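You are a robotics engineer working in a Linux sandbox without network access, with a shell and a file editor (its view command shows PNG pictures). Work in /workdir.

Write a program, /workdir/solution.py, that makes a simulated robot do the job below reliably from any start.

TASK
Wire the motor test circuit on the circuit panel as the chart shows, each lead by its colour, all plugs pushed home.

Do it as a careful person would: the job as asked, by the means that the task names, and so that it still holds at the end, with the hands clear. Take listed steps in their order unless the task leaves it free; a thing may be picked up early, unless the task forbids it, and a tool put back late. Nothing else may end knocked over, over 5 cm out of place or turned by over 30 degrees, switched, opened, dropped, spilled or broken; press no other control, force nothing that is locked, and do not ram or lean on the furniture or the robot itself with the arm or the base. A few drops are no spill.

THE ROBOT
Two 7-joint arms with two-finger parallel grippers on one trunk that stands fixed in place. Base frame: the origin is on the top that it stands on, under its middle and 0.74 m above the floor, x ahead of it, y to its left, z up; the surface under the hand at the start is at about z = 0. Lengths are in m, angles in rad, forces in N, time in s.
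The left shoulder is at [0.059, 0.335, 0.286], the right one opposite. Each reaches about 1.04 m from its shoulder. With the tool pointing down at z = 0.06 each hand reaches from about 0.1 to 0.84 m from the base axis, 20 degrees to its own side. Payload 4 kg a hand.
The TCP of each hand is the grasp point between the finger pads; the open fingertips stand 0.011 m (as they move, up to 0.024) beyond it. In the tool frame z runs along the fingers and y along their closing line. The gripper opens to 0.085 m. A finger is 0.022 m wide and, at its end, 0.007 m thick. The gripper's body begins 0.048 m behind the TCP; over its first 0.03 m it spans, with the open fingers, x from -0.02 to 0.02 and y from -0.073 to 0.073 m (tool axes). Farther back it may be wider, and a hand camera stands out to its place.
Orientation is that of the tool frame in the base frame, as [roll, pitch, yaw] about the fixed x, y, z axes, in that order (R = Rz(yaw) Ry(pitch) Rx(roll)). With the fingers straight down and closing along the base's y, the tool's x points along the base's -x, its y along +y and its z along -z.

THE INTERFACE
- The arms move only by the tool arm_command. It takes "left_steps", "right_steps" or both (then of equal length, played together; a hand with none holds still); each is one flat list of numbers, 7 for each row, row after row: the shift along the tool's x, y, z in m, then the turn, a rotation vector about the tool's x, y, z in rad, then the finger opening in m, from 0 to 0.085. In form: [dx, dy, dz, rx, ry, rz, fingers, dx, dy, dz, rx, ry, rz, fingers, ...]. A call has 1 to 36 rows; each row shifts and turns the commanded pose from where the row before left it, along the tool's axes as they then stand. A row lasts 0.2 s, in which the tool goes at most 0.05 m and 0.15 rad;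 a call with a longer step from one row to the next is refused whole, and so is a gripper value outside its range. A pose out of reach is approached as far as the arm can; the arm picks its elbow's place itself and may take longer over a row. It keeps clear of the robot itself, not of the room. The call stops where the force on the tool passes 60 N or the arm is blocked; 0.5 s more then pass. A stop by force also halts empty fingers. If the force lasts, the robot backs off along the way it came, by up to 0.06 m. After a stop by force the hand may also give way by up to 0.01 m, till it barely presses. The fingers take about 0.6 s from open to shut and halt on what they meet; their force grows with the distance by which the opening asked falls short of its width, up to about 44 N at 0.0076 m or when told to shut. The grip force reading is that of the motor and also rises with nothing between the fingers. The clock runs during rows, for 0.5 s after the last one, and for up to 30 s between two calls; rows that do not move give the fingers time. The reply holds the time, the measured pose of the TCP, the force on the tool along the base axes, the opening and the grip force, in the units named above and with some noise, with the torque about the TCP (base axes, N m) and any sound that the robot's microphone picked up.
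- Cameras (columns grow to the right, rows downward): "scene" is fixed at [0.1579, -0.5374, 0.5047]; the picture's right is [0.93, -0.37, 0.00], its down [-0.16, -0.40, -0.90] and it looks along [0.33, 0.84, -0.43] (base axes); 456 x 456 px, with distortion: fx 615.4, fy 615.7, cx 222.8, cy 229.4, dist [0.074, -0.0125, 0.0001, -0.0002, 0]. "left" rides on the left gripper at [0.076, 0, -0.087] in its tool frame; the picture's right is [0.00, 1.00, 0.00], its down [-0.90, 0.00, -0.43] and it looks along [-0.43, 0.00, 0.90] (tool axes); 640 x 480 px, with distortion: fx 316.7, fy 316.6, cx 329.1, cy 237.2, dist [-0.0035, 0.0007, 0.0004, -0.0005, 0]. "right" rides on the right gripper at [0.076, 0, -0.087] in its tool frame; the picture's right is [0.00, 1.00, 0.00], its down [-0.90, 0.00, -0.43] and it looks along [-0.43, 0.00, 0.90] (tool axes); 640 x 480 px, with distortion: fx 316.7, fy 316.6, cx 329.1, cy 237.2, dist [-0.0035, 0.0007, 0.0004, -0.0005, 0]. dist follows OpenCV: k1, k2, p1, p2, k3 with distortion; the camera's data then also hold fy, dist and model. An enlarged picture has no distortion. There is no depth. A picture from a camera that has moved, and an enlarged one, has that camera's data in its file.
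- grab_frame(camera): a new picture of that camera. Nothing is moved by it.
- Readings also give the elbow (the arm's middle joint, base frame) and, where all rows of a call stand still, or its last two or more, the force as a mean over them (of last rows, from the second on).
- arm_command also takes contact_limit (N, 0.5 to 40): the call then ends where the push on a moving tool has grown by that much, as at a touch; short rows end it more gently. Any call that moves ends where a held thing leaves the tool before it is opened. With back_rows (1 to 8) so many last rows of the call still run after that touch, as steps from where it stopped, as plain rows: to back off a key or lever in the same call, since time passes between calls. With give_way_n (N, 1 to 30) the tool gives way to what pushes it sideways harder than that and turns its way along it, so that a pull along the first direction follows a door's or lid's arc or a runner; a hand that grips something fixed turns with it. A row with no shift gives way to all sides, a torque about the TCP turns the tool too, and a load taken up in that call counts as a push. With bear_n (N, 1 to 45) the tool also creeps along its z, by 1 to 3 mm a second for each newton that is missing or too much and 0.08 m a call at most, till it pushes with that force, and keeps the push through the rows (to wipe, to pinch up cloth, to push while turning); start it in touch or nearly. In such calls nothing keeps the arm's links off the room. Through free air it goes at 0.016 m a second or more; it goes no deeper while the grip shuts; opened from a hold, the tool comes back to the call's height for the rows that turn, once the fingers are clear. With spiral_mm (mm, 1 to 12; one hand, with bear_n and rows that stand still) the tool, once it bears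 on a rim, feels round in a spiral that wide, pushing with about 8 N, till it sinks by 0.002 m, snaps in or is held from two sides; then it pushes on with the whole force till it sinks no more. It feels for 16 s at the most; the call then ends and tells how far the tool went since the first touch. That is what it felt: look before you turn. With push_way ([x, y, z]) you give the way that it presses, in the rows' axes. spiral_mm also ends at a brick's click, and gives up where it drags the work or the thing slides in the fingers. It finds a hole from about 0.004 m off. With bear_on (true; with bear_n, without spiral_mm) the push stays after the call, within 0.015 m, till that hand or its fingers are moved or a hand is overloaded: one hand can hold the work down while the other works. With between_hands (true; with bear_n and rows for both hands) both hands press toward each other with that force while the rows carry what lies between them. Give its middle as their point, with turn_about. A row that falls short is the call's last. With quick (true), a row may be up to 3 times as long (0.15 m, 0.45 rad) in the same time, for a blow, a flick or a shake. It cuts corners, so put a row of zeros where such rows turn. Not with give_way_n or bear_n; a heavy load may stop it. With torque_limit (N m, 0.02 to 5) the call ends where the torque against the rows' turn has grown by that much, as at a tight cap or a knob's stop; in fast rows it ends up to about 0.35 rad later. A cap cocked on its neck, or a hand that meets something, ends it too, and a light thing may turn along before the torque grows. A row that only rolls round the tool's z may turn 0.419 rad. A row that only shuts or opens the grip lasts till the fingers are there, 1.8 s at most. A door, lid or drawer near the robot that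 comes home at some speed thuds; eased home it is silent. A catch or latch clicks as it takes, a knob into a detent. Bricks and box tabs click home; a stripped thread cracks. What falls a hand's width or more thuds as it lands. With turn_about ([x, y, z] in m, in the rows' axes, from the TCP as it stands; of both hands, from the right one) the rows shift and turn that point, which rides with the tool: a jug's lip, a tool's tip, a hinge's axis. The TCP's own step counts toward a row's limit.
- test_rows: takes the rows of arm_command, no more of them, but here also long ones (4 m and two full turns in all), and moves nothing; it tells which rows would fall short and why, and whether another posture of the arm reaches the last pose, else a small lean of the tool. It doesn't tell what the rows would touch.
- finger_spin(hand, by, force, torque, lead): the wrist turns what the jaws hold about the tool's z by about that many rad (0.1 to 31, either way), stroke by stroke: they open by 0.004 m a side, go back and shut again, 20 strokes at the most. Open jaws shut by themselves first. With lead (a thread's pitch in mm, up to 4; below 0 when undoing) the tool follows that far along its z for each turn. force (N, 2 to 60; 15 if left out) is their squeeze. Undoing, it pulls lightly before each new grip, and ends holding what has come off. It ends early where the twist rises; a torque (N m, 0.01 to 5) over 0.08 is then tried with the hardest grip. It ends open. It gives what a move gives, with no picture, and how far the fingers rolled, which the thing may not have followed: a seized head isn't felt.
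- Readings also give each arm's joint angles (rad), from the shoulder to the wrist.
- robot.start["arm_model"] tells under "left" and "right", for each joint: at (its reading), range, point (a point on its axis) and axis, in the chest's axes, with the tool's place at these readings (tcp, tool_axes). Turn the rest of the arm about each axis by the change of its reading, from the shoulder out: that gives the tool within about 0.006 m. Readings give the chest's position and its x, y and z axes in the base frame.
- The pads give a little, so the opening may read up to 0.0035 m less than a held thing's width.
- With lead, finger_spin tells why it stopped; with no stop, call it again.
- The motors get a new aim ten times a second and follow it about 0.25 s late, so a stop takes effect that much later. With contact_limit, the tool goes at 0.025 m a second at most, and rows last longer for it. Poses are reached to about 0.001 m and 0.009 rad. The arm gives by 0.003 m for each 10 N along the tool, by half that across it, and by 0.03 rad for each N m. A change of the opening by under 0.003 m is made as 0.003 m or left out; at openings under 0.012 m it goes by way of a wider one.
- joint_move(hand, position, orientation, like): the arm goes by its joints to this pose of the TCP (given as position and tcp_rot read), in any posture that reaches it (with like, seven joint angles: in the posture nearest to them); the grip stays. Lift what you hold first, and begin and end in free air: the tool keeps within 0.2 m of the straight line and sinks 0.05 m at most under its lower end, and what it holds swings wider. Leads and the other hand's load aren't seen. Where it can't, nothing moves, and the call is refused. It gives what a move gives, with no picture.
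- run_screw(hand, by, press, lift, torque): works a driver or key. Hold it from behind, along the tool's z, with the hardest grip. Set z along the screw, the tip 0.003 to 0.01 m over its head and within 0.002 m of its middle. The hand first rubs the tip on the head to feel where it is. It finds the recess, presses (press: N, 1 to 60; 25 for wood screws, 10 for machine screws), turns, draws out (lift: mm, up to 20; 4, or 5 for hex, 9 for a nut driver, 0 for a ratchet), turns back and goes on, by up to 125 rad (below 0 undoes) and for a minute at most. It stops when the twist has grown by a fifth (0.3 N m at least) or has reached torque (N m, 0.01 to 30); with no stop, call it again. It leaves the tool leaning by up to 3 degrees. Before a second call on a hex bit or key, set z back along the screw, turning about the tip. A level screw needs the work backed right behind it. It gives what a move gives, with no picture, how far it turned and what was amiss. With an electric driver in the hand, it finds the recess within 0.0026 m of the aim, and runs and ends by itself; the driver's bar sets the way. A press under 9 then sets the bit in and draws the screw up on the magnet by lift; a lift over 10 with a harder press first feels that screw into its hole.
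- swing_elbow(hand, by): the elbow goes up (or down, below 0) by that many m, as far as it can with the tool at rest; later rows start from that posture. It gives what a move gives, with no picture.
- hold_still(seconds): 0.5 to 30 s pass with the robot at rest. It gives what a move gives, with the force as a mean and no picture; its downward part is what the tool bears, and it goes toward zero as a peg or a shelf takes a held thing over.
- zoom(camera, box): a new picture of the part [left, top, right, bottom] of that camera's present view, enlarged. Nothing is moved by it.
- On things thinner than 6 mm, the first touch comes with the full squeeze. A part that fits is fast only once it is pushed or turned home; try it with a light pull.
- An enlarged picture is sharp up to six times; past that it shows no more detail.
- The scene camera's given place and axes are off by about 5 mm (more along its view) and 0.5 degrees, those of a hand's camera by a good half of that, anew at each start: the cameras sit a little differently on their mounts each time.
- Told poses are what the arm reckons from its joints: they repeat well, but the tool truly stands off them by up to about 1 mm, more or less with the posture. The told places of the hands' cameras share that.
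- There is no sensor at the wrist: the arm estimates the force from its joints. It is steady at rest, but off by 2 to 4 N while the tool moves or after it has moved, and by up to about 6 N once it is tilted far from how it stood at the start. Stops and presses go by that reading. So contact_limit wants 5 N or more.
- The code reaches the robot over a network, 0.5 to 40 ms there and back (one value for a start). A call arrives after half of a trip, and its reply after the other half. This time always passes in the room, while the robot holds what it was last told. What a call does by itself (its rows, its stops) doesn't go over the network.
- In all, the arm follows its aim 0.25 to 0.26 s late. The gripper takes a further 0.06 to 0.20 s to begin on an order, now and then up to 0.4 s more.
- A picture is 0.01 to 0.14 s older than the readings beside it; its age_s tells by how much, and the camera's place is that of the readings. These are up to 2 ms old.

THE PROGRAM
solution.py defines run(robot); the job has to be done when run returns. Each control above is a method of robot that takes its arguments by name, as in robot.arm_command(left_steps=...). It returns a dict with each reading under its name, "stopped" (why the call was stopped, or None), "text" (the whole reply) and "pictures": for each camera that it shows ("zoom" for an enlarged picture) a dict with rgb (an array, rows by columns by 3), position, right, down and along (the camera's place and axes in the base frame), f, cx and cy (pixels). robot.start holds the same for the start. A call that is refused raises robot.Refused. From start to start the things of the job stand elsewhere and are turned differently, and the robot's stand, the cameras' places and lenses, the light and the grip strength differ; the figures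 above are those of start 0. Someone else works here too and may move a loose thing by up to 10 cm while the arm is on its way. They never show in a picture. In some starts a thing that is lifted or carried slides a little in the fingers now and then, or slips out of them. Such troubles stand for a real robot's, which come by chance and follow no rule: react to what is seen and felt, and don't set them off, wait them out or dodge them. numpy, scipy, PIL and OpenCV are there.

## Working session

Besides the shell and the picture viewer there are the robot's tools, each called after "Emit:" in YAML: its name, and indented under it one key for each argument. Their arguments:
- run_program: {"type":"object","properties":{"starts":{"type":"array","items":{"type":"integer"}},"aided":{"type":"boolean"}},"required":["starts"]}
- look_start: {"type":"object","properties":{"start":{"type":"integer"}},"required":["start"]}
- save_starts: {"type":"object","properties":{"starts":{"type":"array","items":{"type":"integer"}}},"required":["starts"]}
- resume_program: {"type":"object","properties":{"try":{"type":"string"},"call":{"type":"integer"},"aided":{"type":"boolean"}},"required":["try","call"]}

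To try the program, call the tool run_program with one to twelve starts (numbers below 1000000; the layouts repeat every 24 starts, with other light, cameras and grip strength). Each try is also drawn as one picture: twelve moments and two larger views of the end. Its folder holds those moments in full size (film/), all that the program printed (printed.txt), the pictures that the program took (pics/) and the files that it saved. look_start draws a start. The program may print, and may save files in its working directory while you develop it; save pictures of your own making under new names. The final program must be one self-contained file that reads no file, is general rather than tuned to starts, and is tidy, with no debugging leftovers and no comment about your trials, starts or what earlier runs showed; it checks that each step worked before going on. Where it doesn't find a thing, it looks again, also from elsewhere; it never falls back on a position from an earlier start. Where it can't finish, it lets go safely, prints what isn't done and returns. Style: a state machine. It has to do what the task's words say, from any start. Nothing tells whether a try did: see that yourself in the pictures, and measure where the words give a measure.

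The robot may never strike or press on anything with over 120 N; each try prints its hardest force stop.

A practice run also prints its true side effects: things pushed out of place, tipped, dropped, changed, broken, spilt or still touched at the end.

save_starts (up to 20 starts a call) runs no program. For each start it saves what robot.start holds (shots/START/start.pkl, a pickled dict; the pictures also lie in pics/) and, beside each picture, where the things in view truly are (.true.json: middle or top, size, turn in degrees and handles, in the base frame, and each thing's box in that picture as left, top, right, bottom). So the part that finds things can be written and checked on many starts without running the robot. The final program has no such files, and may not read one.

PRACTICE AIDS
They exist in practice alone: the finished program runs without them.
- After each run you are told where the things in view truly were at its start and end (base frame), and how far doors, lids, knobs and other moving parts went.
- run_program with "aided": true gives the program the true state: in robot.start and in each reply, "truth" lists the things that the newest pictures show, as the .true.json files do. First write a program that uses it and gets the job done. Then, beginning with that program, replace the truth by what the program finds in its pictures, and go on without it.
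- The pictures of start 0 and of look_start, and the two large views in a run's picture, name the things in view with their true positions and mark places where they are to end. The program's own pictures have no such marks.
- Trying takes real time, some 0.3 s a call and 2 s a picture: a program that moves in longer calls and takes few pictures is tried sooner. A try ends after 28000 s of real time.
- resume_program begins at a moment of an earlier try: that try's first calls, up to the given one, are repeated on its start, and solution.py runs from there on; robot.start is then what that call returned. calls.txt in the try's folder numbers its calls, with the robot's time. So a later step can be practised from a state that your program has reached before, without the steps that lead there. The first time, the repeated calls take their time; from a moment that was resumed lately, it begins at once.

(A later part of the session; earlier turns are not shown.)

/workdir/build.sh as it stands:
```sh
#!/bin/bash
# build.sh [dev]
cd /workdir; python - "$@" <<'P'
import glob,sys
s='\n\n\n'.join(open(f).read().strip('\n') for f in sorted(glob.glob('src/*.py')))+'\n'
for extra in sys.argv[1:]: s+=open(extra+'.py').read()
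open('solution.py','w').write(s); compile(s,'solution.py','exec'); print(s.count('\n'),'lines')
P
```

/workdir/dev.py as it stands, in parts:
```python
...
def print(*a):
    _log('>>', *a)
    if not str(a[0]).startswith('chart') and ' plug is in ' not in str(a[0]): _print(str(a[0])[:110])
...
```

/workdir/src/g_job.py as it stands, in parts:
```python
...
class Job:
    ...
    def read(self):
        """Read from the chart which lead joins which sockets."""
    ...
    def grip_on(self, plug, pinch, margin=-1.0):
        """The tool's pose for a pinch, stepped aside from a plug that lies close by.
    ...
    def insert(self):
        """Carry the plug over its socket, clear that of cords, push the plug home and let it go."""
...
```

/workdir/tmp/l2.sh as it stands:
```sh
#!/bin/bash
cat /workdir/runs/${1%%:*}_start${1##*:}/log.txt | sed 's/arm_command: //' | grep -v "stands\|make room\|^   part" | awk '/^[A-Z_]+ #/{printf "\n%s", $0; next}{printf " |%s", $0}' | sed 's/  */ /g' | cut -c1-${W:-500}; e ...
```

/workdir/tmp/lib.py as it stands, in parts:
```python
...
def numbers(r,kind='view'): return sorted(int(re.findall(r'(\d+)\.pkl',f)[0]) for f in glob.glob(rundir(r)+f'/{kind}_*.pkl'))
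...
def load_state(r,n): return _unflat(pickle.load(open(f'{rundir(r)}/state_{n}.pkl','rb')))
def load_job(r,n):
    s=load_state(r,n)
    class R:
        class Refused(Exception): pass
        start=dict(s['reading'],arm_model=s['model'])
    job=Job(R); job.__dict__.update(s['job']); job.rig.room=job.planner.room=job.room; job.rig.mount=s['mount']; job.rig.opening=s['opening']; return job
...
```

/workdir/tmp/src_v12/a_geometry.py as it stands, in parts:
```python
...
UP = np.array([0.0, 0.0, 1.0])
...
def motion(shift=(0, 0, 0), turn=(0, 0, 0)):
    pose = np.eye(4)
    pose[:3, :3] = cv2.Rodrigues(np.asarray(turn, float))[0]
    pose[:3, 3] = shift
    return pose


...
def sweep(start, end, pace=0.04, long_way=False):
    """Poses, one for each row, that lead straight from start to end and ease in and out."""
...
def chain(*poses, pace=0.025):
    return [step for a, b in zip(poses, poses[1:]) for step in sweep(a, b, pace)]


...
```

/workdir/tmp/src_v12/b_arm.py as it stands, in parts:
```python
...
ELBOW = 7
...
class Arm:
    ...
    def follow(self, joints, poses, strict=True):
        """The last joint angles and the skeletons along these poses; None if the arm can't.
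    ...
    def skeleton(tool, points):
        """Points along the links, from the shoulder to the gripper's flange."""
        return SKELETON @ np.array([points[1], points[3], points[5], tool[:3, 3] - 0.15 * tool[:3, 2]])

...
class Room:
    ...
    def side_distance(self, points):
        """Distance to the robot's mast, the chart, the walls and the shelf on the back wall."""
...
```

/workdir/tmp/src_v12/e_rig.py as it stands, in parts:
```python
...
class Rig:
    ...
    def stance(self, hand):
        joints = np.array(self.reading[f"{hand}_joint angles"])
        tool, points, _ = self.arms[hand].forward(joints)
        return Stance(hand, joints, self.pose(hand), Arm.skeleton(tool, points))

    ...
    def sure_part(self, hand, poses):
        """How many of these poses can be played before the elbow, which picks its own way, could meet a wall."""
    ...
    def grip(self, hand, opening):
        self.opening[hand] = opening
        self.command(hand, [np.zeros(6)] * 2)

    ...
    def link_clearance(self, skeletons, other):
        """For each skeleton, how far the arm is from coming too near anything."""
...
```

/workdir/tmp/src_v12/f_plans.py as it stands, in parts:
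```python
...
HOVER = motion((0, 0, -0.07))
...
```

```bash
cd /workdir; for s in 348 351 352 359 357 340 341 346 347 344 349 337; do echo "$s: down-false $(grep -c 'down False' runs/055_start$s/log.txt) down-true $(grep -c 'down True' runs/055_start$s/log.txt) press $(grep -c '^PRESS' runs/055_start$s/log.txt) pop $(grep -c 'pop' runs/055_start$s/log.txt) inspect $(grep -c '^INSPECT' runs/055_start$s/log.txt)"; grep -B2 'down False' runs/055_start$s/log.txt | tr '\n' ' '; echo; done; grep -h -B12 -A6 'upper arm' runs/055_start347/log.txt | cut -c1-260 | head -60
```

```text
348: down-false 0 down-true 8 press 0 pop 0 inspect 1

351: down-false 0 down-true 8 press 0 pop 0 inspect 1

352: down-false 1 down-true 8 press 0 pop 1 inspect 1
   rim -    rim 2.1    down False 0.6 [0.05] 
359: down-false 1 down-true 7 press 0 pop 1 inspect 1
   rim -    rim -    down False 3.2 [0.05] 
357: down-false 0 down-true 8 press 0 pop 0 inspect 1

340: down-false 2 down-true 8 press 0 pop 2 inspect 1
   rim 6.2    rim -    down False -2.1 [0.05] --    rim -    rim 4.7    down False 1.7 [0.053] 
341: down-false 0 down-true 9 press 1 pop 0 inspect 2

346: down-false 0 down-true 8 press 0 pop 0 inspect 1

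347: down-false 0 down-true 8 press 0 pop 0 inspect 1

344: down-false 0 down-true 8 press 0 pop 0 inspect 1

349: down-false 2 down-true 8 press 1 pop 2 inspect 2
   rim -    rim 4.7    down False -2.8 [0.05] --    rim -    rim 4.2    down False -1.4 [0.05] 
337: down-false 0 down-true 8 press 0 pop 0 inspect 1

   down True -2.4 [0.05]
LET_STAND #127 t=245
>> blue plug is in MOTOR +
WATCH #130 t=250
   panel? [226.  -79.4] -102.8
   red BATTERY + [0.239 0.296 0.006] az -162 el 0 m 0.67 ('left', 1, 20, 0, -10, 0.007) True {'r': 2, 'y': 2, 'g': 2}
APPROACH #134 t=260
   [0.239 0.296 0.006] az -161 el 0 m 0.67 err [ 0.6 -0.2 -0.5] tilt 0/90
PICK #137 t=275
  joints [-0.18, 0.567, -0.321, 2.335, 0.157, 0.6, 2.733] [0.234, 0.302, -0.482, 2.107, -0.855, 0.44, 1.578] [0.28, 0.3761, 0.6421] [0.1802, -0.3081, 0.688]
  #138 arm_command: stopped in row 12 (left hand): the arm was blocked (upper ar []
  joints [-0.182, 0.564, -0.333, 2.332, 0.154, 0.618, 2.74] [0.234, 0.302, -0.482, 2.105, -0.853, 0.44, 1.578] [0.2791, 0.376, 0.6421] [0.1802, -0.3081, 0.688]
  #139 arm_command: stopped in row 2 (left hand): the arm was blocked (upper arm []
   w 20.9
>> pick: the left hand did not arrive (stopped in row 12 (left hand): the arm was blocked (upper arm on something outside); the commanded pose is now the measured one)
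RECOVER #139 t=279
WATCH #141 t=281
   panel [225.2 -80. ] -102.8
   yellow SWITCH 1 [0.361 0.24  0.006] az -160 el 0 m 0.52 ('left', 1, 0, 0, 0, 0.007) True {'r': 2, 'y': 2, 'g': 2}
APPROACH #146 t=289
   part l12/32
```

```bash
cd /workdir; W=1500 tmp/l2.sh 055:349 | grep -n "INSERT\|RECOVER\|LAY_DOWN\|INSPECT\|PRESS" | awk 'length>420' | cut -c1-1500; echo; W=1500 tmp/l2.sh 055:346 | grep -A3 "did not go"
```

```text
20:INSERT #112 t=208 | wind 115 | panel [277.3 193.7] -70.1 | held [ 3. 37.3] ang 20 moved [-0.6 1.8] 0 m 0.46 w 10.9 err [-0.8 0.6 -1. ] tilt 90/1 | #121 stopped in row 7 (right hand): the force on the tool changed [] | probe -0.2 0.2 14.8 | probe 1.3 1.0 15.0 | probe -2.1 0.5 12.2 | feel True cam -40 | sleeve None #128 | #130 ['heard: snap'] | home True n4 [-1.6 1.5 -3.2] F [1.5 7.6 1.3] | rim - | rim 0.5 | down True -3.2 [0.05]
26:INSERT #162 t=295 | panel [277.3 193.3] -70.1 | held [ 3.3 37.9] ang 19 moved [-0.9 2. ] 1 m 0.39 w 10.9 err [-1. -0.3 -1.8] tilt 89/1 | #169 stopped in row 7 (right hand): the force on the tool changed [] | probe 0.6 0.4 15.0 | probe 0.8 0.0 14.9 | probe -2.2 0.1 12.0 | feel True cam -25 | sleeve None #178 | #180 ['heard: snap'] | home True n2 [-1.8 1.3 -4.6] F [1.2 3.9 1.9] | rim - | rim - | down True -4.6 [0.05]
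32:INSERT #214 t=372 | wind 84 | panel [277.2 193.2] -70.0 | held [ 2.7 38.8] ang 15 moved [-1.1 2.4] 0 m 0.36 w 10.9 err [-1.9 -1.5 -2. ] tilt 90/1 | cord (array([ 0.966, 0.259, -0. ]), np.float64(0.006)) | stroke | wind 82 | panel [277.6 193.3] -70.0 | held [ 2.8 38.8] ang 16 moved [0.1 0. ] 1 m 0.26 w 10.9 err [-1.8 -1.5 -1.6] tilt 89/1 | cord (array([ 1., 0., -0.]), np.float64(0.007)) | stroke | wind 81 | panel [277.6 193.3] -70.0 | held not seen | wind 81 | panel [277.7 193.3] -70.0 | held not seen | wind 81 | panel [277.7 192.9] -70.0 | held [ 2.3 39.8] ang 17 moved [-0.5 1. ] 1 m 0.63 w 10.9 err [-2. -2.4 -2.9] tilt 89/1 | cord (array([ 1., 0., -0.]), np.float64(0.007)) | stroke | wind 80 | panel [277.6 193.5] -70.1 | held [ 2.6 39.5] ang 17 moved [ 0.2 -0.3] 0 m 0.62 w 10.9 err [-2.2 -2.1 -2.5] tilt 90/1 | cord (array([ 0.966, 0.259, -0. ]), np.float64(0.003)) | stroke | wind 80 | panel [277.4 193.4] -70.0 | held [ 2.6 39.5] ang 18 moved [-0. -0.1] 0 m 0.61 w 10.9 err [-3. -1.8 -2.3] tilt 90/2 | #268 stopped in row 7 (right hand): the force on the tool changed [] | probe -0.1 -0.5 14.0 | feel True cam 20 | sleeve (array([ 0.5 , 0.866, -0. ]), np.float64(0.003)) #270 | stroke | wind 80 | panel [277.4 193.3] -70.0 | held [ 2.2 40. ] ang 17 moved [-0.3 0.5] 0 m 0.60 w 10.9 err [-2.5 -1.6 -2.2] tilt 90/2 | #282 stopped in row 7 (right hand): the force on the tool changed [] | probe -0.5 0.1 14.1 | feel True cam 20 | sleeve (array([ 1., 0., -0.]), np.float64(0.0045)) #284 
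45:INSERT #389 t=621 | panel [277.9 193.9] -70.0 | held [ 6.1 34.7] ang 18 moved [ 1.8 -2. ] 1 m 0.73 w 10.9 err [-0.4 -1.4 1.8] tilt 89/2 | panel [277.2 193.2] -70.0 | held [ 3.8 38.7] ang 19 moved [-2.3 4. ] 0 m 0.64 w 10.9 err [-2. -0.7 -1.3] tilt 90/3 | panel [278.2 194.3] -70.1 | held not seen | panel [277.9 193.7] -70.0 | held not seen | panel [277.8 193.6] -70.0 | held not seen | panel [277.5 193.7] -70.0 | held [ 3.9 38.2] ang 18 moved [ 0.2 -0.6] 0 m 0.29 w 10.9 err [ 1.4 1.8 -1. ] tilt 90/3 | probe -0.5 -0.0 15.1 | probe 0.4 -0.1 15.2 | probe -2.6 0.4 11.7 | feel True cam -115 | sleeve None #432 | #435 ['heard: snap'] | home True n3 [ 1.1 0.7 -5.2] F [2.5 8.9 2.4] | rim - | rim - | down True -5.2 [0.05]
63:INSERT #564 t=904 | wind 86 | panel [276.8 193.3] -70.0 | held [ 4.2 37.5] ang 21 moved [-0.5 0.5] 1 m 0.33 w 10.9 err [-2.5 -0.5 -1.5] tilt 88/3 | wind 100 | panel [277.2 193.1] -70.1 | held [ 4. 37.6] ang 23 moved [-0.2 0.2] 2 m 0.35 w 10.9 err [-2.3 -1.5 -1.5] tilt 88/2 | #576 stopped in row 7 (right hand): the force on the tool changed [] | probe 0.1 0.3 15.1 | #578 stopped in row 7 (right hand): the force on the tool changed [] | probe 1.5 -0.0 14.6 | #581 stopped in row 7 (right hand): the force on the tool changed [] | probe -1.2 0.2 14.7 | #583 stopped in row 7 (right hand): the force on the tool changed [] | probe -0.4 -0.9 14.8 | #585 stopped in row 7 (right hand): the force on the tool changed [] | probe -1.1 1.3 14.8 | #588 stopped in row 7 (right hand): the force on the tool changed [] | probe 1.0 0.8 14.9 | #591 stopped in row 7 (right hand): the force on the tool changed [] | probe 0.6 -1.3 14.7 | probe -3.2 0.2 11.5 | feel True cam 5 | sleeve None #595 | #597 ['heard: snap'] | home True n4 [-4. 0.2 -2.8] F [1.6 5.1 1. ] | rim - | rim 4.7 | down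 False -2.8 [0.05] | #603 ['heard: pop'] | wind 100 | panel [277. 193.] -70.2 | held [ 4.3 35.7] ang 25 moved [ 0.2 -2. ] 2 m 0.36 w 10.9 err [-2.4 -1.6 -1.6] tilt 88/3 | stroke | #615 stopped in row 7 (right hand): the force on the tool changed [] | probe -0.1 0.1 15.0 | #617 stopped in row 7 (right hand): the force on the tool changed [] | probe 1.6 0.4 14.9 | #620 stopped in row 7 (right hand): the force on the too

INSERT #93 t=218 |>> insert: the green plug did not go into MOTOR -
RECOVER #94 t=219 | panel? [ 238.9 -117.1] -90.5 | panel [ 238.9 -117.1] -90.3
LAY_DOWN #98 t=224
WATCH #103 t=238 | panel? [ 238.9 -117.1] -90.3 | green MOTOR - [0.354 0.138 0.006] az 85 el 0 m 0.63 ('left', 1, 0, 0, 0, 0.007) True {'r': 2, 'y': 2, 'g': 1, 'b': 2}
```

```bash
cd /workdir; sed -n '/^class Room/,/^class [A-Z]/p' src/*.py | head -120; grep -n "walls" runs/055_start347/log.txt; grep -l "upper ar" runs/*/log.txt runs/*/printed.txt | head -30
```

```text
class Room:
    """What is known of the things that the robot has to keep clear of."""
    panel: np.ndarray = None
    chart: np.ndarray = None
    labels: list = None
    walls: dict = field(default_factory=dict)

    def socket(self, name):
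        return place(self.panel, SOCKETS[name])

    def screens(self):
        """The panel and the chart as boxes that hide things from a camera."""
        boxes = ((self.panel, np.eye(4), PANEL_BOX - 0.002 * UP),
                 (self.chart, CHART_FACE, np.array([[[-0.21, 0, -0.01], [0.21, CHART_LENGTH, -0.002]]])))
        return [(pose @ face, box) for pose, face, box in boxes if pose is not None]

    def wall_distance(self, name, points):
        normal, offset = self.walls[name]
        return offset - points @ normal

    def ground_distance(self, points):
        """Distance to the table and the panel."""
        distance = points[..., 2]
        if self.panel is not None and distance.min() < 0.14:
            local = place(inverse(self.panel), points)
            distance = np.minimum(distance, box_distance(local, PANEL_BOX))
            distance = np.minimum(distance, box_distance(local, PART_BOXES) - 0.0015)
        return distance

    def chart_distance(self, points):
        local = place(inverse(self.chart @ CHART_FACE), points)
        above = points[..., 2] - CHART_LENGTH * np.sin(CHART_SLOPE)
        return np.max([local[..., 2], np.abs(local[..., 0]) - CHART_WIDTH / 2, above], axis=0)

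    def side_distance(self, points):
        """Distance to the robot's mast, the chart, the walls and the shelf on the back wall."""
        distances = [segment_distance(points, np.zeros(3), np.array([-0.13, 0, 1.0])) - 0.06]
        distances += [self.wall_distance(name, points) for name in self.walls]
        if self.chart is not None:
            distances.append(self.chart_distance(points))
        if len(self.walls) == 2:
            beyond = np.array([self.wall_distance("back", points) - 0.33, 0.655 - points[..., 2],
                               0.54 - self.wall_distance("left", points)])
            distances.append(np.linalg.norm(np.maximum(beyond, 0), axis=0) + np.minimum(beyond.max(0), 0))
        return np.min(distances, axis=0)


# ---------------------------------------------------------------- pictures

# Hue, half the range of hue, and saturation of each lead.
COLOURS = {"red": (2, 19, 0.62), "yellow": (46, 19, 0.68), "green": (122, 32, 0.5), "blue": (222, 17, 0.6)}


class Camera:
7:   walls 0.658 0.444
runs/012_start5/log.txt
runs/014_start4/log.txt
runs/014_start6/log.txt
runs/015_start4/log.txt
runs/024_start47/log.txt
runs/038_start164/log.txt
runs/055_start347/log.txt
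runs/010_start11/printed.txt
runs/011_start0/printed.txt
runs/012_start5/printed.txt
runs/014_start4/printed.txt
runs/014_start6/printed.txt
runs/015_start4/printed.txt
runs/024_start47/printed.txt
runs/038_start164/printed.txt
runs/055_start347/printed.txt
```

View /workdir/runs/055_start347/film.png

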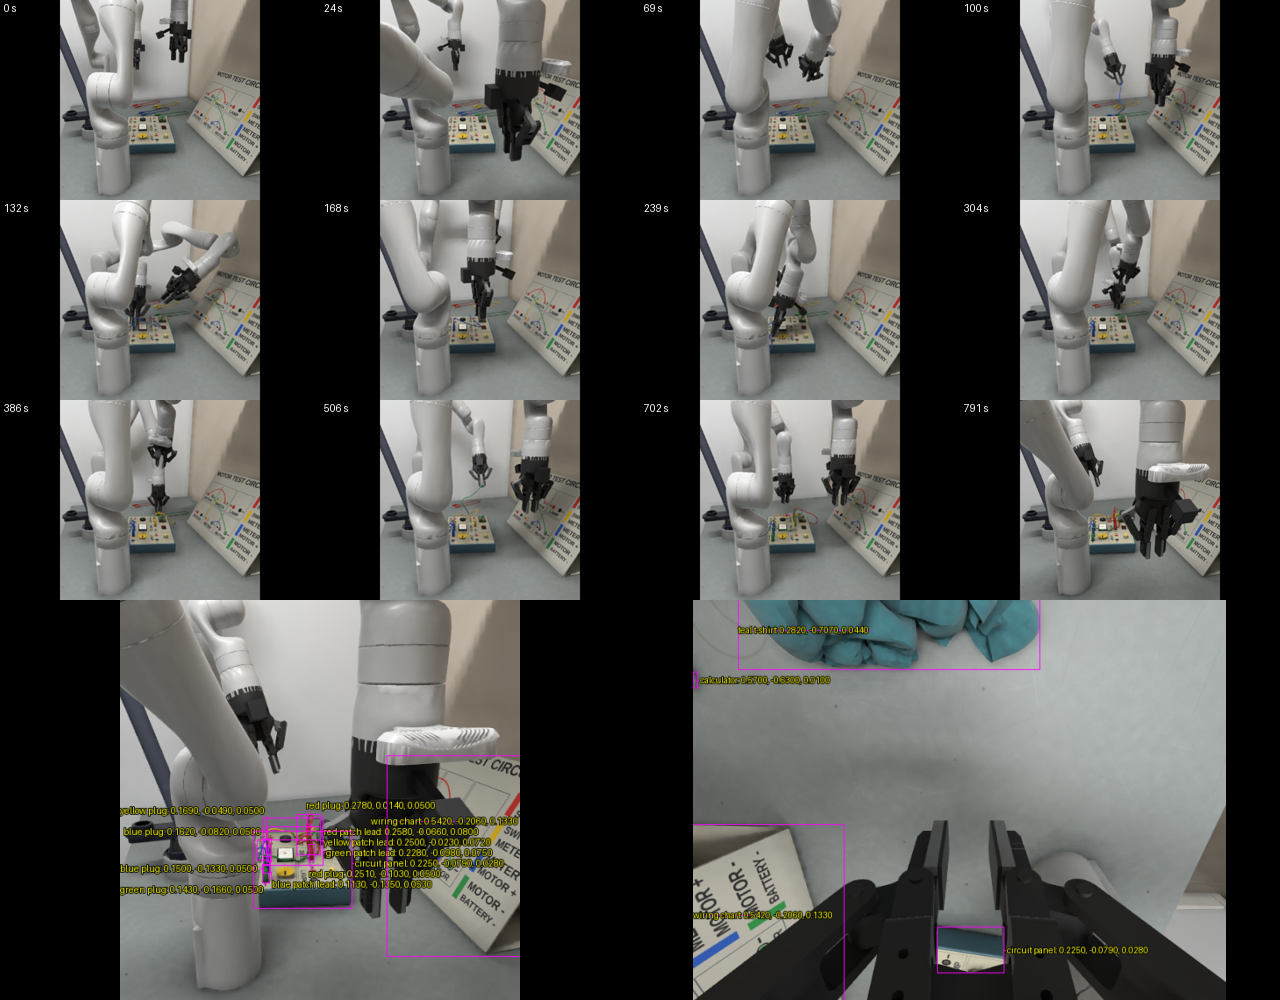

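```bash
cd /workdir; cat src/b_arm.py | sed -n 1,150p
```

```text
# ---------------------------------------------------------------- the robot's body and the room

CAMERA = frame((0.0756, 0, -0.0865), (-0.4304, 0, 0.9026), np.array([0.0, 1.0, 0.0]))
FINGER_BOXES = 4


def gripper_boxes(opening):
    """The gripper in tool axes; the first boxes are the fingers."""
    half, spread = opening / 2 / MM, 0.13 * (opening / MM - 11)
    boxes = [((-x, min(side * (half + inner), side * (half + outer)), back),
              (x, max(side * (half + inner), side * (half + outer)), front))
             for x, inner, outer, back, front in
             ((11, 0, 7, -13.5, 24), (8, 7, 14, -13.5, 18), (14, 0, 30, -35, -13.5))
             for side in (-1, 1)]
    boxes += [((-17, -53 - spread, -50), (17, 53 + spread, -35)),
              ((-17, -63 - spread, -75), (17, 63 + spread, -50)),
              ((-20, -43, -100), (20, 43, -48)), ((-38, -38, -170), (38, 38, -100)),
              ((-53, -17, -118), (-30, 17, -82)), ((61, -14, -114), (97, 14, -82)),
              ((30, -45, -163), (76, 45, -133))]
    return np.array(boxes) * MM


NARROW = 0.021
HAND_BOXES = gripper_boxes(NARROW)
FINGER_POINTS = box_points(HAND_BOXES[:FINGER_BOXES], 0.011)
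HAND_POINTS = box_points(HAND_BOXES[FINGER_BOXES:], 0.045)
# How far each of these points has to stay from the table and the panel.
MARGINS = np.r_[np.full(len(FINGER_POINTS), 0.0005), np.where(HAND_POINTS[:, 2] > -0.02, 0.002, 0.008)]
# The arm's thickness at the points of its skeleton; the elbow and the wrist stand out.
LINK_RADII = MM * np.array([50, 47, 47, 47, 47, 47, 55, 75, 55, 47, 47, 47, 50, 62, 50, 42, 42, 42])
ELBOW = 7
KNOTS = [0, ELBOW, 13, 17]
SKELETON = np.column_stack([np.interp(np.arange(18), KNOTS, knot) for knot in np.eye(4)])


class Arm:
    """The kinematics of one arm."""

    def __init__(self, model, chest):
        self.at = np.array(model["at"])
        self.low, self.high = np.array(model["range"]).T
        self.points = place(chest, model["point"])
        self.axes = unit(np.array(model["axis"]) @ chest[:3, :3].T)
        x, _, z = np.array(model["tool_axes"])
        self.tool = chest @ frame(model["tcp"], z, x)
        self.skew = np.cross(self.axes[:, None], -np.eye(3))
        self.skew_twice = self.skew @ self.skew

    def forward(self, joints):
        """The tool's pose, and a point on each joint's axis and that axis."""
        change = (joints - self.at)[:, None, None]
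        links = np.tile(np.eye(4), (8, 1, 1))
        links[1:, :3, :3] += np.sin(change) * self.skew + (1 - np.cos(change)) * self.skew_twice
        links[1:, :3, 3] = self.points - (links[1:, :3, :3] @ self.points[..., None])[..., 0]
        for index in range(2, 8):
            links[index] = links[index - 1] @ links[index]
        turns = links[:7, :3, :3]
        points = (turns @ self.points[..., None])[..., 0] + links[:7, :3, 3]
        return links[7] @ self.tool, points, (turns @ self.axes[..., None])[..., 0]

    @staticmethod
    def jacobian(tool, points, axes):
        arms = tool[:3, 3] - points
        sway = axes[:, [1, 2, 0]] * arms[:, [2, 0, 1]] - axes[:, [2, 0, 1]] * arms[:, [1, 2, 0]]
        return np.hstack([sway, axes]).T

    def follow(self, joints, poses, strict=True):
        """The last joint angles and the skeletons along these poses; None if the arm can't.

        Unless strict, only the last pose has to be reached.
        """
        skeletons = []
        tool, points, axes = self.forward(joints)
        margin = min(0.07, (joints - self.low).min() - 0.01, (self.high - joints).min() - 0.01)
        for pose in poses:
            before = joints
            for _ in range(2 + (pose is poses[-1])):
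                error = np.concatenate([pose[:3, 3] - tool[:3, 3],
                                        cv2.Rodrigues(pose[:3, :3] @ tool[:3, :3].T)[0].ravel()])
                jacobian = self.jacobian(tool, points, axes)
                joints = joints + jacobian.T @ np.linalg.solve(jacobian @ jacobian.T + 1e-5 * np.eye(6), error)
                tool, points, axes = self.forward(joints)
            if (strict or pose is poses[-1]) and (
                    np.linalg.norm(pose[:3, 3] - tool[:3, 3]) > MM or joints[3] < 0.3
                    or strict and np.abs(joints - before).max() > 0.6
                    or (joints < self.low + margin).any() or (joints > self.high - margin).any()):
                return None
            skeletons.append(self.skeleton(tool, points))
        return joints, np.array(skeletons)

    def swing(self, joints):
        """The skeletons while the elbow goes up as far as it can with the tool at rest."""
        rest, skeletons = self.forward(joints)[0], []
        for _ in range(40):
            tool, points, axes = self.forward(joints)
            idle = np.linalg.svd(self.jacobian(tool, points, axes))[2][-1]
            rise = np.cross(axes[:3], points[3] - points[:3])[:, 2] @ idle[:3]
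            if abs(rise) < 0.012 or not (followed := self.follow(joints + 0.08 * np.sign(rise) * idle, [rest])):
                break
            joints = followed[0]
            if (joints < self.low + 0.1).any() or (joints > self.high - 0.1).any():
                break
            skeletons.append(followed[1][0])
        return np.array(skeletons)

    def unrolled(self, pose):
        """The joint angles that hold the tool at a pose with no link rolled round, or None."""
        wrist = pose[:3, 3] - 0.31 * pose[:3, 2]
        seed = np.array([np.radians(azimuth(wrist - self.points[1])), 0.3, 0, 1.8, 0, 1, 0])
        followed = self.follow(seed, sweep(self.forward(seed)[0], pose), strict=False)
        return followed[0] if followed and self.roll(followed[0]) < 0.9 else None

    @staticmethod
    def is_flipped(joints):
        """Whether the forearm is rolled round so far that the wrist has little range left."""
        return abs(joints[4]) > (1.6 if joints[5] < 0.1 else 2.45)

    @classmethod
    def roll(cls, joints):
        """How far the upper arm is rolled round or laid back, or the forearm flipped; over 1 it hampers the arm."""
        return max(abs(joints[2]), -1.5 * joints[1], 2 * cls.is_flipped(joints))

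    @staticmethod
    def strain(joints):
        """How far these joint angles are from a posture that leaves the arm free to go anywhere."""
        return np.abs(joints - (0, 0.2, 0, 2, 0, 1.1, 0)) @ np.array([0, 2, 1, 0.3, 0.4, 0.6, 0])

    @staticmethod
    def skeleton(tool, points):
        """Points along the links, from the shoulder to the gripper's flange."""
        return SKELETON @ np.array([points[1], points[3], points[5], tool[:3, 3] - 0.15 * tool[:3, 2]])

    def within_reach(self, poses):
        wrists = poses[..., :3, 3] - 0.31 * poses[..., :3, 2]
        return np.abs(np.linalg.norm(wrists - self.points[1], axis=-1) - 0.488) < 0.232


@dataclass
class Stance:
    """How an arm stands."""
    hand: str
    joints: np.ndarray
    pose: np.ndarray
    skeleton: np.ndarray

    def screens(self):
        """The arm's links as boxes that hide things from a camera."""
        knots = self.skeleton[KNOTS]
        return [(frame(a, b - a, UP), np.array([[[-0.045, -0.045, 0], [0.045, 0.045, np.linalg.norm(b - a)]]]))
                for a, b in zip(knots, knots[1:])]
```

```bash
cd /workdir; sed -n 1,260p src/e_rig.py
```

```text
# ---------------------------------------------------------------- moving

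def too_near(free):
    """Whether a path with these clearances ends too near to something, or gets nearer to it than it began."""
    return free[-1] < 0 or free.min() < min(free[0] - MM, 0)


class Rig:
    """The robot's controls, with checks, and paths that keep clear of the room."""

    def __init__(self, robot, room):
        self.robot, self.room, self.reading = robot, room, robot.start
        x, _, z = np.array(self.reading["chest axes"])
        chest = frame(self.reading["chest position"], z, x)
        self.arms = {hand: Arm(self.reading["arm_model"][hand], chest) for hand in OTHER}
        self.opening = {hand: min(self.width(hand), 0.085) for hand in OTHER}
        self.mount = {hand: CAMERA for hand in OTHER}
        self.caution = 0.02
        self.heard = set()

    def pose(self, hand):
        pose = motion(self.reading[f"{hand}_position"])
        pose[:3, :3] = Rotation.from_euler("xyz", self.reading[f"{hand}_tcp_rot"]).as_matrix()
        return pose

    def width(self, hand):
        return self.reading[f"{hand}_gripper_width"]

    def force(self, hand):
        return np.array(self.reading[f"{hand}_force"])

    def stance(self, hand):
        joints = np.array(self.reading[f"{hand}_joint angles"])
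        tool, points, _ = self.arms[hand].forward(joints)
        return Stance(hand, joints, self.pose(hand), Arm.skeleton(tool, points))

    def command(self, hand, steps, **options):
        """Play rows of six numbers with the hand's opening; gives the reason of a stop."""
        for first in range(0, len(steps), 36):
            rows = [float(v) for step in steps[first:first + 36] for v in (*step, self.opening[hand])]
            try:
                self.reading = self.robot.arm_command(**{f"{hand}_steps": rows}, **options)
            except self.robot.Refused as refusal:
                raise Trouble(f"the {hand} hand's move was refused: {refusal}") from refusal
            self.heard.update(word for line in self.reading["text"].splitlines() if line.startswith("heard")
                              for word in ("snap", "pop") if word in line)
            if self.reading["stopped"]:
                return self.reading["stopped"]
        return None

    def play(self, hand, poses, **options):
        """Lead the tool through these poses; gives the reason of a stop."""
        path = [self.pose(hand), *poses, poses[-1]]
        steps = [inverse(a) @ b for a, b in zip(path, path[1:])]
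        return self.command(hand, [(*s[:3, 3], *turn_of(s[:3, :3])) for s in steps], **options)

    def paced(self, hand, poses):
        """A path with more poses where a joint would have to turn so fast that the elbow takes another way."""
        joints, path = self.stance(hand).joints, [self.pose(hand)]
        for pose in poses:
            before, joints = joints, (self.arms[hand].follow(joints, [pose], strict=False) or [joints])[0]
            step, count = inverse(path[-1]) @ pose, int(np.abs(joints - before).max() / 0.165) + 1
            path += [path[-1] @ motion(share * step[:3, 3], share * turn_of(step[:3, :3]))
                     for share in np.arange(1, count + 1) / count]
        return path[1:]

    def sure_part(self, hand, poses):
        """How many of these poses can be played before the elbow, which picks its own way, could meet a wall."""
        stance = self.stance(hand)
        if not (followed := self.arms[hand].follow(stance.joints, poses, strict=False)):
            return len(poses)
        elbows = np.vstack([stance.skeleton[ELBOW], followed[1][:, ELBOW]])
        doubt = np.minimum(0.2 * np.cumsum(np.linalg.norm(np.diff(elbows, axis=0), axis=1)), 0.035)
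        free = self.room.side_distance(elbows) - LINK_RADII[ELBOW]
        return int(np.logical_and.accumulate(free[1:] - doubt > min(0.004, free[0] - 0.004)).sum())

    def move(self, hand, poses, **options):
        """Play a path that has to be followed to its end, in parts where the elbow has little room."""
        poses = self.paced(hand, poses)
        while poses:
            if not (count := self.sure_part(hand, poses)):
                self.raise_elbow(hand)
                poses[:1] = sweep(self.pose(hand), poses[0])
                if not (count := self.sure_part(hand, poses)):
                    raise Trouble(f"the {hand} elbow has no room")
            self.arrive(hand, poses[:count], **options)
            poses = poses[count:]

    def arrive(self, hand, poses, **options):
        """Play a path and check that the hand got to its end; a blocked arm goes back a little."""
        path = [self.pose(hand), *poses]
        stopped = self.play(hand, poses, **options)
        misses = [gap(self.pose(hand), pose) @ np.array([1, 0.2]) for pose in path]
        if stopped and "blocked" in stopped:
            self.play(hand, chain(self.pose(hand), *path[max(np.argmin(misses) - 1, 0)::-1][:4]))
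            self.caution = min(self.caution + 0.008, 0.05)
        elif not stopped and 0.004 < misses[-1] < 0.03:
            stopped = self.play(hand, poses[-1:], **options)
        distance, angle = gap(self.pose(hand), poses[-1])
        if stopped or distance > 0.006 or angle > 0.05:
            raise Trouble(f"the {hand} hand did not arrive ({stopped or 'it fell short'})")

    def attempt(self, hand, poses):
        """Play a path that may be given up on the way; tells whether the hand got to its end."""
        try:
            self.move(hand, poses)
        except Trouble:
            return False
        return True

    def line(self, hand, target, pace=0.04, **options):
        self.move(hand, sweep(self.pose(hand), target, pace), **options)

    def trim(self, hand, target):
        """Take out what is left of the way to a pose that has to be exact."""
        distance, angle = gap(self.pose(hand), target)
        if distance > 0.5 * MM or angle > 0.008:
            self.line(hand, target, 0.01)

    def go(self, hand, target):
        """Travel through free air, from above if there is room, so as not to catch a cord from below.

        Tells whether there was a way.
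        """
        for rise in (0.05, 0, 0.05, 0):
            above, other = shifted(target, rise * UP), self.stance(OTHER[hand])
            found, descent = self.route(self.stance(hand), above, other), chain(above, target, pace=0.02)
            if found and self.trace(found[1], descent, other):
                self.move(hand, found[0] + descent)
                return True
            if not rise:
                self.raise_elbow(hand)
        return False

    def grip(self, hand, opening):
        self.opening[hand] = opening
        self.command(hand, [np.zeros(6)] * 2)

    def unrolling(self, stance, pose=None):
        """A pose, by default just over the present one, and its joint angles with no link rolled round.

        None unless the arm is free to swing there.
        """
        arm, other = self.arms[stance.hand], self.stance(OTHER[stance.hand])
        pose = shifted(stance.pose, 0.04 * UP) if pose is None else pose
        if (joints := arm.unrolled(pose)) is None:
            return None
        way = [arm.forward(each)[:2] for each in np.linspace(stance.joints, joints, 24)]
        tools, skeletons = np.array([tool for tool, _ in way]), np.array([arm.skeleton(*each) for each in way])
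        places, ends = tools[:, :3, 3], tools[[0, -1], :3, 3]
        if segment_distance(places, *ends).max() > 0.185 or places[:, 2].min() < ends[:, 2].min() - 0.04:
            return None
        if too_near(self.clearance(tools, other, 0.13)) or too_near(self.link_clearance(skeletons, other)):
            return None
        return pose, joints

    def unroll(self, hand, anywhere=False):
        """Swing an empty hand's arm back by its joints if a link has rolled round toward its stops.

        With anywhere, the hand may go to a resting place for that.
        """
        stance = self.stance(hand)
        if Arm.roll(stance.joints) < 1 or not self.opening[hand]:
            return
        anywhere, poses = anywhere and Arm.roll(stance.joints) > 1.3, [None]
        if anywhere:
            poses += sorted(self.resting_places(hand), key=lambda pose: gap(stance.pose, pose) @ np.array([1, 0.1]))
        for pose, joints in filter(None, (self.unrolling(stance, each) for each in poses)):
            with contextlib.suppress(self.robot.Refused):
                self.reading = self.robot.joint_move(
                    hand=hand, position=pose[:3, 3].tolist(), like=joints.tolist(),
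                    orientation=Rotation.from_matrix(pose[:3, :3]).as_euler("xyz").tolist())
                return
        found = anywhere and self.way_out(hand, self.pose(OTHER[hand])[:3, 3],
                                          lambda end: Arm.roll(end.joints) < 1 or self.unrolling(end), 600)
        if found and self.attempt(hand, found[0]):
            self.unroll(hand)

    def raise_elbow(self, hand):
        """Undo the elbow's drift to the side, as far as there is room."""
        self.unroll(hand)
        stance = self.stance(hand)
        skeletons = self.arms[hand].swing(stance.joints)
        if len(skeletons):
            free = self.link_clearance(np.concatenate([stance.skeleton[None], skeletons]), self.stance(OTHER[hand]))
            free = free[1:] > min(free[0] - MM, 0.022)
            rise = skeletons[np.logical_and.accumulate(free), ELBOW, 2] - stance.skeleton[ELBOW, 2]
            if len(rise) and rise[-1] > 0.012:
                with contextlib.suppress(self.robot.Refused):
                    self.reading = self.robot.swing_elbow(hand=hand, by=float(rise[-1]))

    def jaws(self, hand):
        """A gripper's boxes as its fingers stand; open ones are drawn a little thicker."""
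        boxes = gripper_boxes(self.width(hand) + 0.003)
        inner = gripper_boxes(self.width(hand) - 0.002)[:FINGER_BOXES]
        return np.vstack([boxes, inner]) if self.opening[hand] else boxes

    def screens(self, hand, pose):
        """All that can hide a thing from a hand's camera when its tool has this pose."""
        other = self.stance(OTHER[hand])
        return [(pose, self.jaws(hand)), (other.pose, self.jaws(other.hand)), *other.screens(), *self.room.screens()]

    def camera(self, hand):
        pose = self.pose(hand)
        return Camera(pose @ self.mount[hand], self.screens(hand, pose))

    def look(self, hand, points=None, margin=0.0):
        """A picture from a hand's camera, enlarged to the part that shows these points."""
        box, camera = np.array([0, 0, 640, 480]), self.camera(hand)
        if points is not None:
            pixels, reach = camera.project(points), margin / camera.pixel_size(points)[:, None]
            low, high = np.clip([(pixels - reach).min(0), (pixels + reach).max(0)], 0, box[2:])
            size = box[2:] * max(((high - low) / box[2:]).max(), 1 / 6)
            low = np.clip((low + high - size) / 2, 0, box[2:] - size)
            box = np.r_[low, low + size]
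        reply = self.robot.zoom(camera=hand, box=[int(round(edge)) for edge in box])
        return View(reply["pictures"]["zoom"], self.pose(hand), self.mount[hand], camera.screens)

    def take_view(self, hand, points, sight, distance, top=None):
        """Bring a hand's camera to where it shows most of the points, seen about along sight.

        With top, a direction, the picture's top should lie that way. Tells whether it got there.
        """
        middle, stance, other = points.mean(0), self.stance(hand), self.stance(OTHER[hand])
        ways = frame(middle, sight, heading(0))[:3, :3]
        options = []
        for (side, off), scale, spin in itertools.product(
                [(0, 0), *itertools.product(range(0, 360, 60), (15, 30))], (1, 0.85, 1.2), range(0, 360, 30)):
            along = ways @ heading(side, off - 90)
            camera = frame(middle - scale * distance * along, along, ways @ heading(spin))
            pose = camera @ motion(turn=(-0.28, 0, 0)) @ inverse(CAMERA)
            way, turn = gap(stance.pose, pose)
            cost = off / 60 + abs(scale - 1) + way + 0.15 * turn
            options.append((cost + (0 if top is None else angle_between(pose[:3, 0], top) / 60), pose))
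        costs, poses = map(np.array, zip(*options))
        fit = self.arms[hand].within_reach(poses)
        fit[fit] = self.clearance(poses[fit], other, 0.11) > 0 if fit.any() else False
        queue, rolling = sorted((cost, index, False) for index, cost in enumerate(costs) if fit[index]), set()
        for _ in range(400):
            if not queue:
                break
            cost, index, rated = heapq.heappop(queue)
            if not rated:
                shown = Camera(poses[index] @ CAMERA, self.screens(hand, poses[index])).shows(points).mean()
                if shown > 0.4:
                    heapq.heappush(queue, (cost + 6 * (1 - shown), index, True))
            elif found := self.route(stance, poses[index], other):
                if Arm.roll(found[1].joints) < max(Arm.roll(stance.joints), 1.3) or index in rolling:
                    return self.attempt(hand, found[0])
                rolling.add(index)
                heapq.heappush(queue, (cost + 0.5, index, True))
        return False

    def resting_places(self, hand):
        """Free poses for an idle hand, with its tool pointing about down."""
        side = self.arms[hand].points[1][1]
        poses = np.array([
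            frame((x, side * share, z), heading(0, 90 - tilt), heading(yaw, 1))
            for x, share, z, tilt, yaw in itertools.product(
                (0.2, 0.28, 0.36, 0.44, 0.52), (0.4, 0.8, 1.0, 1.3, 1.6), (0.22, 0.32, 0.42), (-15, 0),
```

```bash
cd /workdir; export OMP_NUM_THREADS=1 OPENBLAS_NUM_THREADS=1; cat tmp/lib.py | head -40; sed -n 135,142p runs/055_start347/calls.txt | cut -c1-250; python - <<'P'
import pickle,numpy as np,sys
sys.path.insert(0,'.')
for n in (134,137,139,141):
    s=pickle.load(open(f'runs/055_start347/state_{n}.pkl','rb'))
    r=s['reading']; print(n,s['state'],r['left_elbow'],r['left_joint angles'],r['left_position'],r['left_tcp_rot'])
print(s['job']['room'][2]['walls'])
P
```

```text
import pickle,sys,json,time,glob,os,re
exec('\n\n'.join(open(f).read() for f in sorted(glob.glob('/workdir/src/*.py'))))
np.set_printoptions(precision=3,suppress=True,linewidth=200)
_d=open('/workdir/dev.py').read(); exec(_d[_d.index('def _unflat'):_d.index('def _state')])
def rundir(r): return glob.glob(f'/workdir/runs/{r.split(":")[0]}_start{r.split(":")[1]}')[0]
def numbers(r,kind='view'): return sorted(int(re.findall(r'(\d+)\.pkl',f)[0]) for f in glob.glob(rundir(r)+f'/{kind}_*.pkl'))
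def load_view(r,n):
    d=rundir(r); v=pickle.load(open(f'{d}/view_{n}.pkl','rb'))
    if 'jpg' in v: v['rgb']=cv2.imdecode(v['jpg'],1)
    else:
        pics=sorted(glob.glob(d+'/pics/*_zoom.png'),key=lambda f:int(os.path.basename(f).split('_')[0]))
        v['rgb']=cv2.imread(pics[numbers(r).index(n)])[...,::-1]
    V=View(v,v['tool'],v['mount'],v['screens']); V.truth=v['truth']; V.hand=v['hand']; V.n=n; return V
def load_state(r,n): return _unflat(pickle.load(open(f'{rundir(r)}/state_{n}.pkl','rb')))
def load_job(r,n):
    s=load_state(r,n)
    class R:
        class Refused(Exception): pass
        start=dict(s['reading'],arm_model=s['model'])
    job=Job(R); job.__dict__.update(s['job']); job.rig.room=job.planner.room=job.room; job.rig.mount=s['mount']; job.rig.opening=s['opening']; return job
def draw(V,plugs=(),mask=False):
    im=np.ascontiguousarray(V.rgb[...,::-1].astype(np.uint8))
    for p in plugs:
        if p is None: continue
        a,b,c=outline(V.eye,p.front[None],p.axis[None],1e-4); ok=(c&V.shows(a))[0]
        for q,o in zip(V.project(a[0]),ok): cv2.circle(im,tuple(int(x) for x in q),3,(255,0,255) if o else (255,255,255),-1 if o else 1)
        cv2.circle(im,tuple(int(x) for x in V.project(p.at(-PIN))),4,(0,255,255),1)
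    cv2.putText(im,f'{V.n}{V.hand[0]}',(4,28),0,1,(255,0,255),2); return im
def sheet(ims,cols=4,scale=0.6,name='a'):
    ims=[cv2.resize(i,(int(640*scale),int(480*scale)),interpolation=cv2.INTER_AREA) for i in ims]
    while len(ims)%cols: ims.append(np.zeros_like(ims[0]))
    cv2.imwrite(f'/workdir/tmp/{name}.png',np.vstack([np.hstack(ims[i:i+cols]) for i in range(0,len(ims),cols)]))
def labels_of(r):
    S=numbers(r,'state'); a=[n for n in S if load_state(r,n)['state']=='calibrate'][-1]; b=min(n for n in S if n>a)
    pose=load_state(r,b)['job']['room'].panel; sights=[]
    for n in numbers(r):
        if a<n<=b:
            v=load_view(r,n); p=search_panel(v,pose)
            if p is not None: sights.append((v.hand,v,panel_collars(v,p)))
    m,p,e=calibrate(sights,pose); return photograph_labels([v for _,v,_ in sights],p)
135 269.4 s arm_command
136 275.4 s arm_command
137 275.4 s zoom
138 278.4 s arm_command
139 279.3 s arm_command
140 280.2 s arm_command
141 281.1 s arm_command
142 288.2 s arm_command
134 approach [0.105, 0.2221, 0.6899] [1.222, 0.286, -0.337, 1.773, 0.49, 1.597, -2.787] [0.2118, 0.077, 0.2961] [2.96, -0.597, 1.161]
137 pick [0.2372, 0.35, 0.6671] [-0.084, 0.438, -0.154, 2.264, -0.017, 0.785, 2.944] [0.2649, 0.3008, 0.0938] [-3.136, -0.351, -2.997]
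139 recover [0.2791, 0.376, 0.6421] [-0.182, 0.564, -0.333, 2.332, 0.154, 0.618, 2.74] [0.251, 0.295, 0.0547] [3.14, -0.349, -3.014]
141 watch [0.2791, 0.376, 0.6421] [-0.182, 0.564, -0.333, 2.332, 0.154, 0.618, 2.742] [0.251, 0.2949, 0.0547] [3.14, -0.349, -3.014]
{'left': (array([ 0.00436331,  0.99999048, -0.        ]), np.float64(0.44405591526724575)), 'back': (array([ 0.99999048, -0.00436331, -0.        ]), np.float64(0.6580000000000001))}
```

```bash
cd /workdir; export OMP_NUM_THREADS=1 OPENBLAS_NUM_THREADS=1; python - <<'P'
exec(open('tmp/lib.py').read())
job=load_job('055:347',137); rig=job.rig
e=job.errand; grip=job.grip_on(e.plug,e.pinch); st=rig.stance('left')
path=sweep(st.pose,grip@motion(-0.016*UP),0.005); print(len(path))
j,sk=rig.arms['left'].follow(st.joints,path)
print(st.skeleton[ELBOW]); print(sk[:,ELBOW]); print(j); print(rig.sure_part('left',path))
print(job.room.side_distance(sk[:,ELBOW])-0.075)
j2=load_job('055:347',139); print(j2.rig.stance('left').skeleton[ELBOW], j2.rig.link_clearance(j2.rig.stance('left').skeleton[None], j2.rig.stance('right')))
P
sed -n '/def link_clearance/,/def route/p' src/e_rig.py; grep -h "walls" runs/0[345]*_start{11,35,59,131,155,179,203,227,251,347}/log.txt 2>/dev/null | sort | uniq -c
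```

```text
12
[0.237 0.35  0.667]
[[0.239 0.35  0.666]
 [0.243 0.35  0.664]
 [0.247 0.35  0.662]
 [0.252 0.35  0.66 ]
 [0.256 0.35  0.658]
 [0.261 0.35  0.655]
 [0.265 0.349 0.653]
 [0.27  0.349 0.65 ]
 [0.275 0.349 0.647]
 [0.28  0.348 0.644]
 [0.285 0.348 0.641]
 [0.287 0.348 0.64 ]]
[-0.054  0.575 -0.137  2.359 -0.003  0.553  2.92 ]
12
[0.018 0.018 0.018 0.018 0.018 0.018 0.019 0.019 0.019 0.019 0.02  0.02 ]
[0.278 0.376 0.643] [-0.028]
    def link_clearance(self, skeletons, other):
        """For each skeleton, how far the arm is from coming too near anything."""
        links = skeletons[:, 2:]
        free = np.minimum(self.room.side_distance(links), self.room.ground_distance(links)) - self.caution
        if other is not None:
            reach = np.linalg.norm(links[:, :, None] - other.skeleton, axis=-1) - LINK_RADII
            body = box_distance(place(inverse(other.pose), links), HAND_BOXES)
            free = np.min([free, reach.min(-1) - 0.015, body - 0.012], axis=0)
        return (free - LINK_RADII[2:]).min(1)

    def trace(self, stance, poses, other, floor=None):
        """How the arm stands after these poses, or None if it can't follow them safely."""
        arm = self.arms[stance.hand]
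        if not arm.within_reach(np.array(poses[1:] or poses)).all():
            return None
        if too_near(self.clearance([stance.pose, *poses], other, floor)):
            return None
        if not (followed := arm.follow(stance.joints, poses)):
            return None
        joints, skeletons = followed
        if arm.is_flipped(joints) and not arm.is_flipped(stance.joints):
            return None
        if too_near(self.link_clearance(np.concatenate([stance.skeleton[None], skeletons]), other)):
            return None
        return Stance(stance.hand, joints, poses[-1], skeletons[-1])

    def route(self, stance, target, other, leash=None):
      1    walls 0.658 0.444
      1    walls 0.658 0.447
      2    walls 0.661 0.444
```

```bash
cd /workdir; export OMP_NUM_THREADS=1 OPENBLAS_NUM_THREADS=1; cat > tmp/el.py <<'P'
exec(open('tmp/lib.py').read())
rows=[]
for d in sorted(glob.glob('runs/04[0-6]_*')+glob.glob('runs/055_*')):
    r=d[5:8]+':'+d.split('start')[1]
    S=numbers(r,'state')
    try: st=[load_state(r,n) for n in S]
    except Exception as e: continue
    for a,b in zip(st,st[1:]):
        if a['state']=='pick' and b['state'] in('hand_over','lay_down'):
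            job=load_job(r,a['n']); rig=job.rig; e=job.errand; h=e.pinch.hand
            grip=job.grip_on(e.plug,e.pinch); s=rig.stance(h)
            f=rig.arms[h].follow(s.joints,sweep(s.pose,grip,0.01))
            if not f: continue
            end=load_job(r,b['n']).rig.stance(h)
            g=rig.arms[h].follow(f[0],chain(grip,grip@HOVER,end.pose,pace=0.01),strict=False)
            if not g: continue
            rows.append((f[0][5],f[0][3],np.linalg.norm(g[1][-1][ELBOW]-end.skeleton[ELBOW]),job.room.side_distance(f[1][:,ELBOW]).min()-0.075,s.joints[2]))
R=np.array(rows); np.save('tmp/el.npy',R); print(len(R))
for col,name,edges in((0,'q6',[-3,-0.6,0,0.3,0.5,0.6,0.7,0.8,1,1.3,3]),(1,'q4',[0,1.5,1.8,2,2.1,2.2,2.3,2.35,2.4,3])):
    for lo,hi in zip(edges,edges[1:]):
        m=(R[:,col]>=lo)&(R[:,col]<hi)
        if m.any(): print(name,lo,hi,m.sum(),'drift med %.3f max %.3f'%(np.median(R[m,2]),R[m,2].max()),'near wall',(R[m,3]<0.04).sum())
P
python tmp/el.py
```

```text
457
q6 0 0.3 124 drift med 0.001 max 0.020 near wall 0
q6 0.3 0.5 197 drift med 0.002 max 0.066 near wall 5
q6 0.5 0.6 67 drift med 0.002 max 0.021 near wall 1
q6 0.6 0.7 22 drift med 0.002 max 0.003 near wall 1
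q6 0.7 0.8 15 drift med 0.001 max 0.004 near wall 0
q6 0.8 1 20 drift med 0.002 max 0.003 near wall 0
q6 1 1.3 9 drift med 0.002 max 0.219 near wall 1
q6 1.3 3 3 drift med 0.003 max 0.003 near wall 0
q4 0 1.5 12 drift med 0.002 max 0.003 near wall 0
q4 1.5 1.8 11 drift med 0.001 max 0.003 near wall 0
q4 1.8 2 45 drift med 0.001 max 0.011 near wall 0
q4 2 2.1 56 drift med 0.001 max 0.025 near wall 0
q4 2.1 2.2 57 drift med 0.002 max 0.219 near wall 2
q4 2.2 2.3 74 drift med 0.001 max 0.020 near wall 0
q4 2.3 2.35 52 drift med 0.002 max 0.017 near wall 2
q4 2.35 2.4 77 drift med 0.001 max 0.027 near wall 2
q4 2.4 3 73 drift med 0.002 max 0.031 near wall 2
```

```bash
cd /workdir; ./build.sh; python -m pyflakes solution.py 2>&1 | head; grep -n "truth\|pickle\|open(\|imwrite\|debug" solution.py; awk 'length>120' solution.py; cp solution.py tmp/final_v12.py; md5sum solution.py
```

```text
2742 lines
python3.13: No module named pyflakes
c1d835f3b6e60972ed3710f6610ad512  solution.py
```

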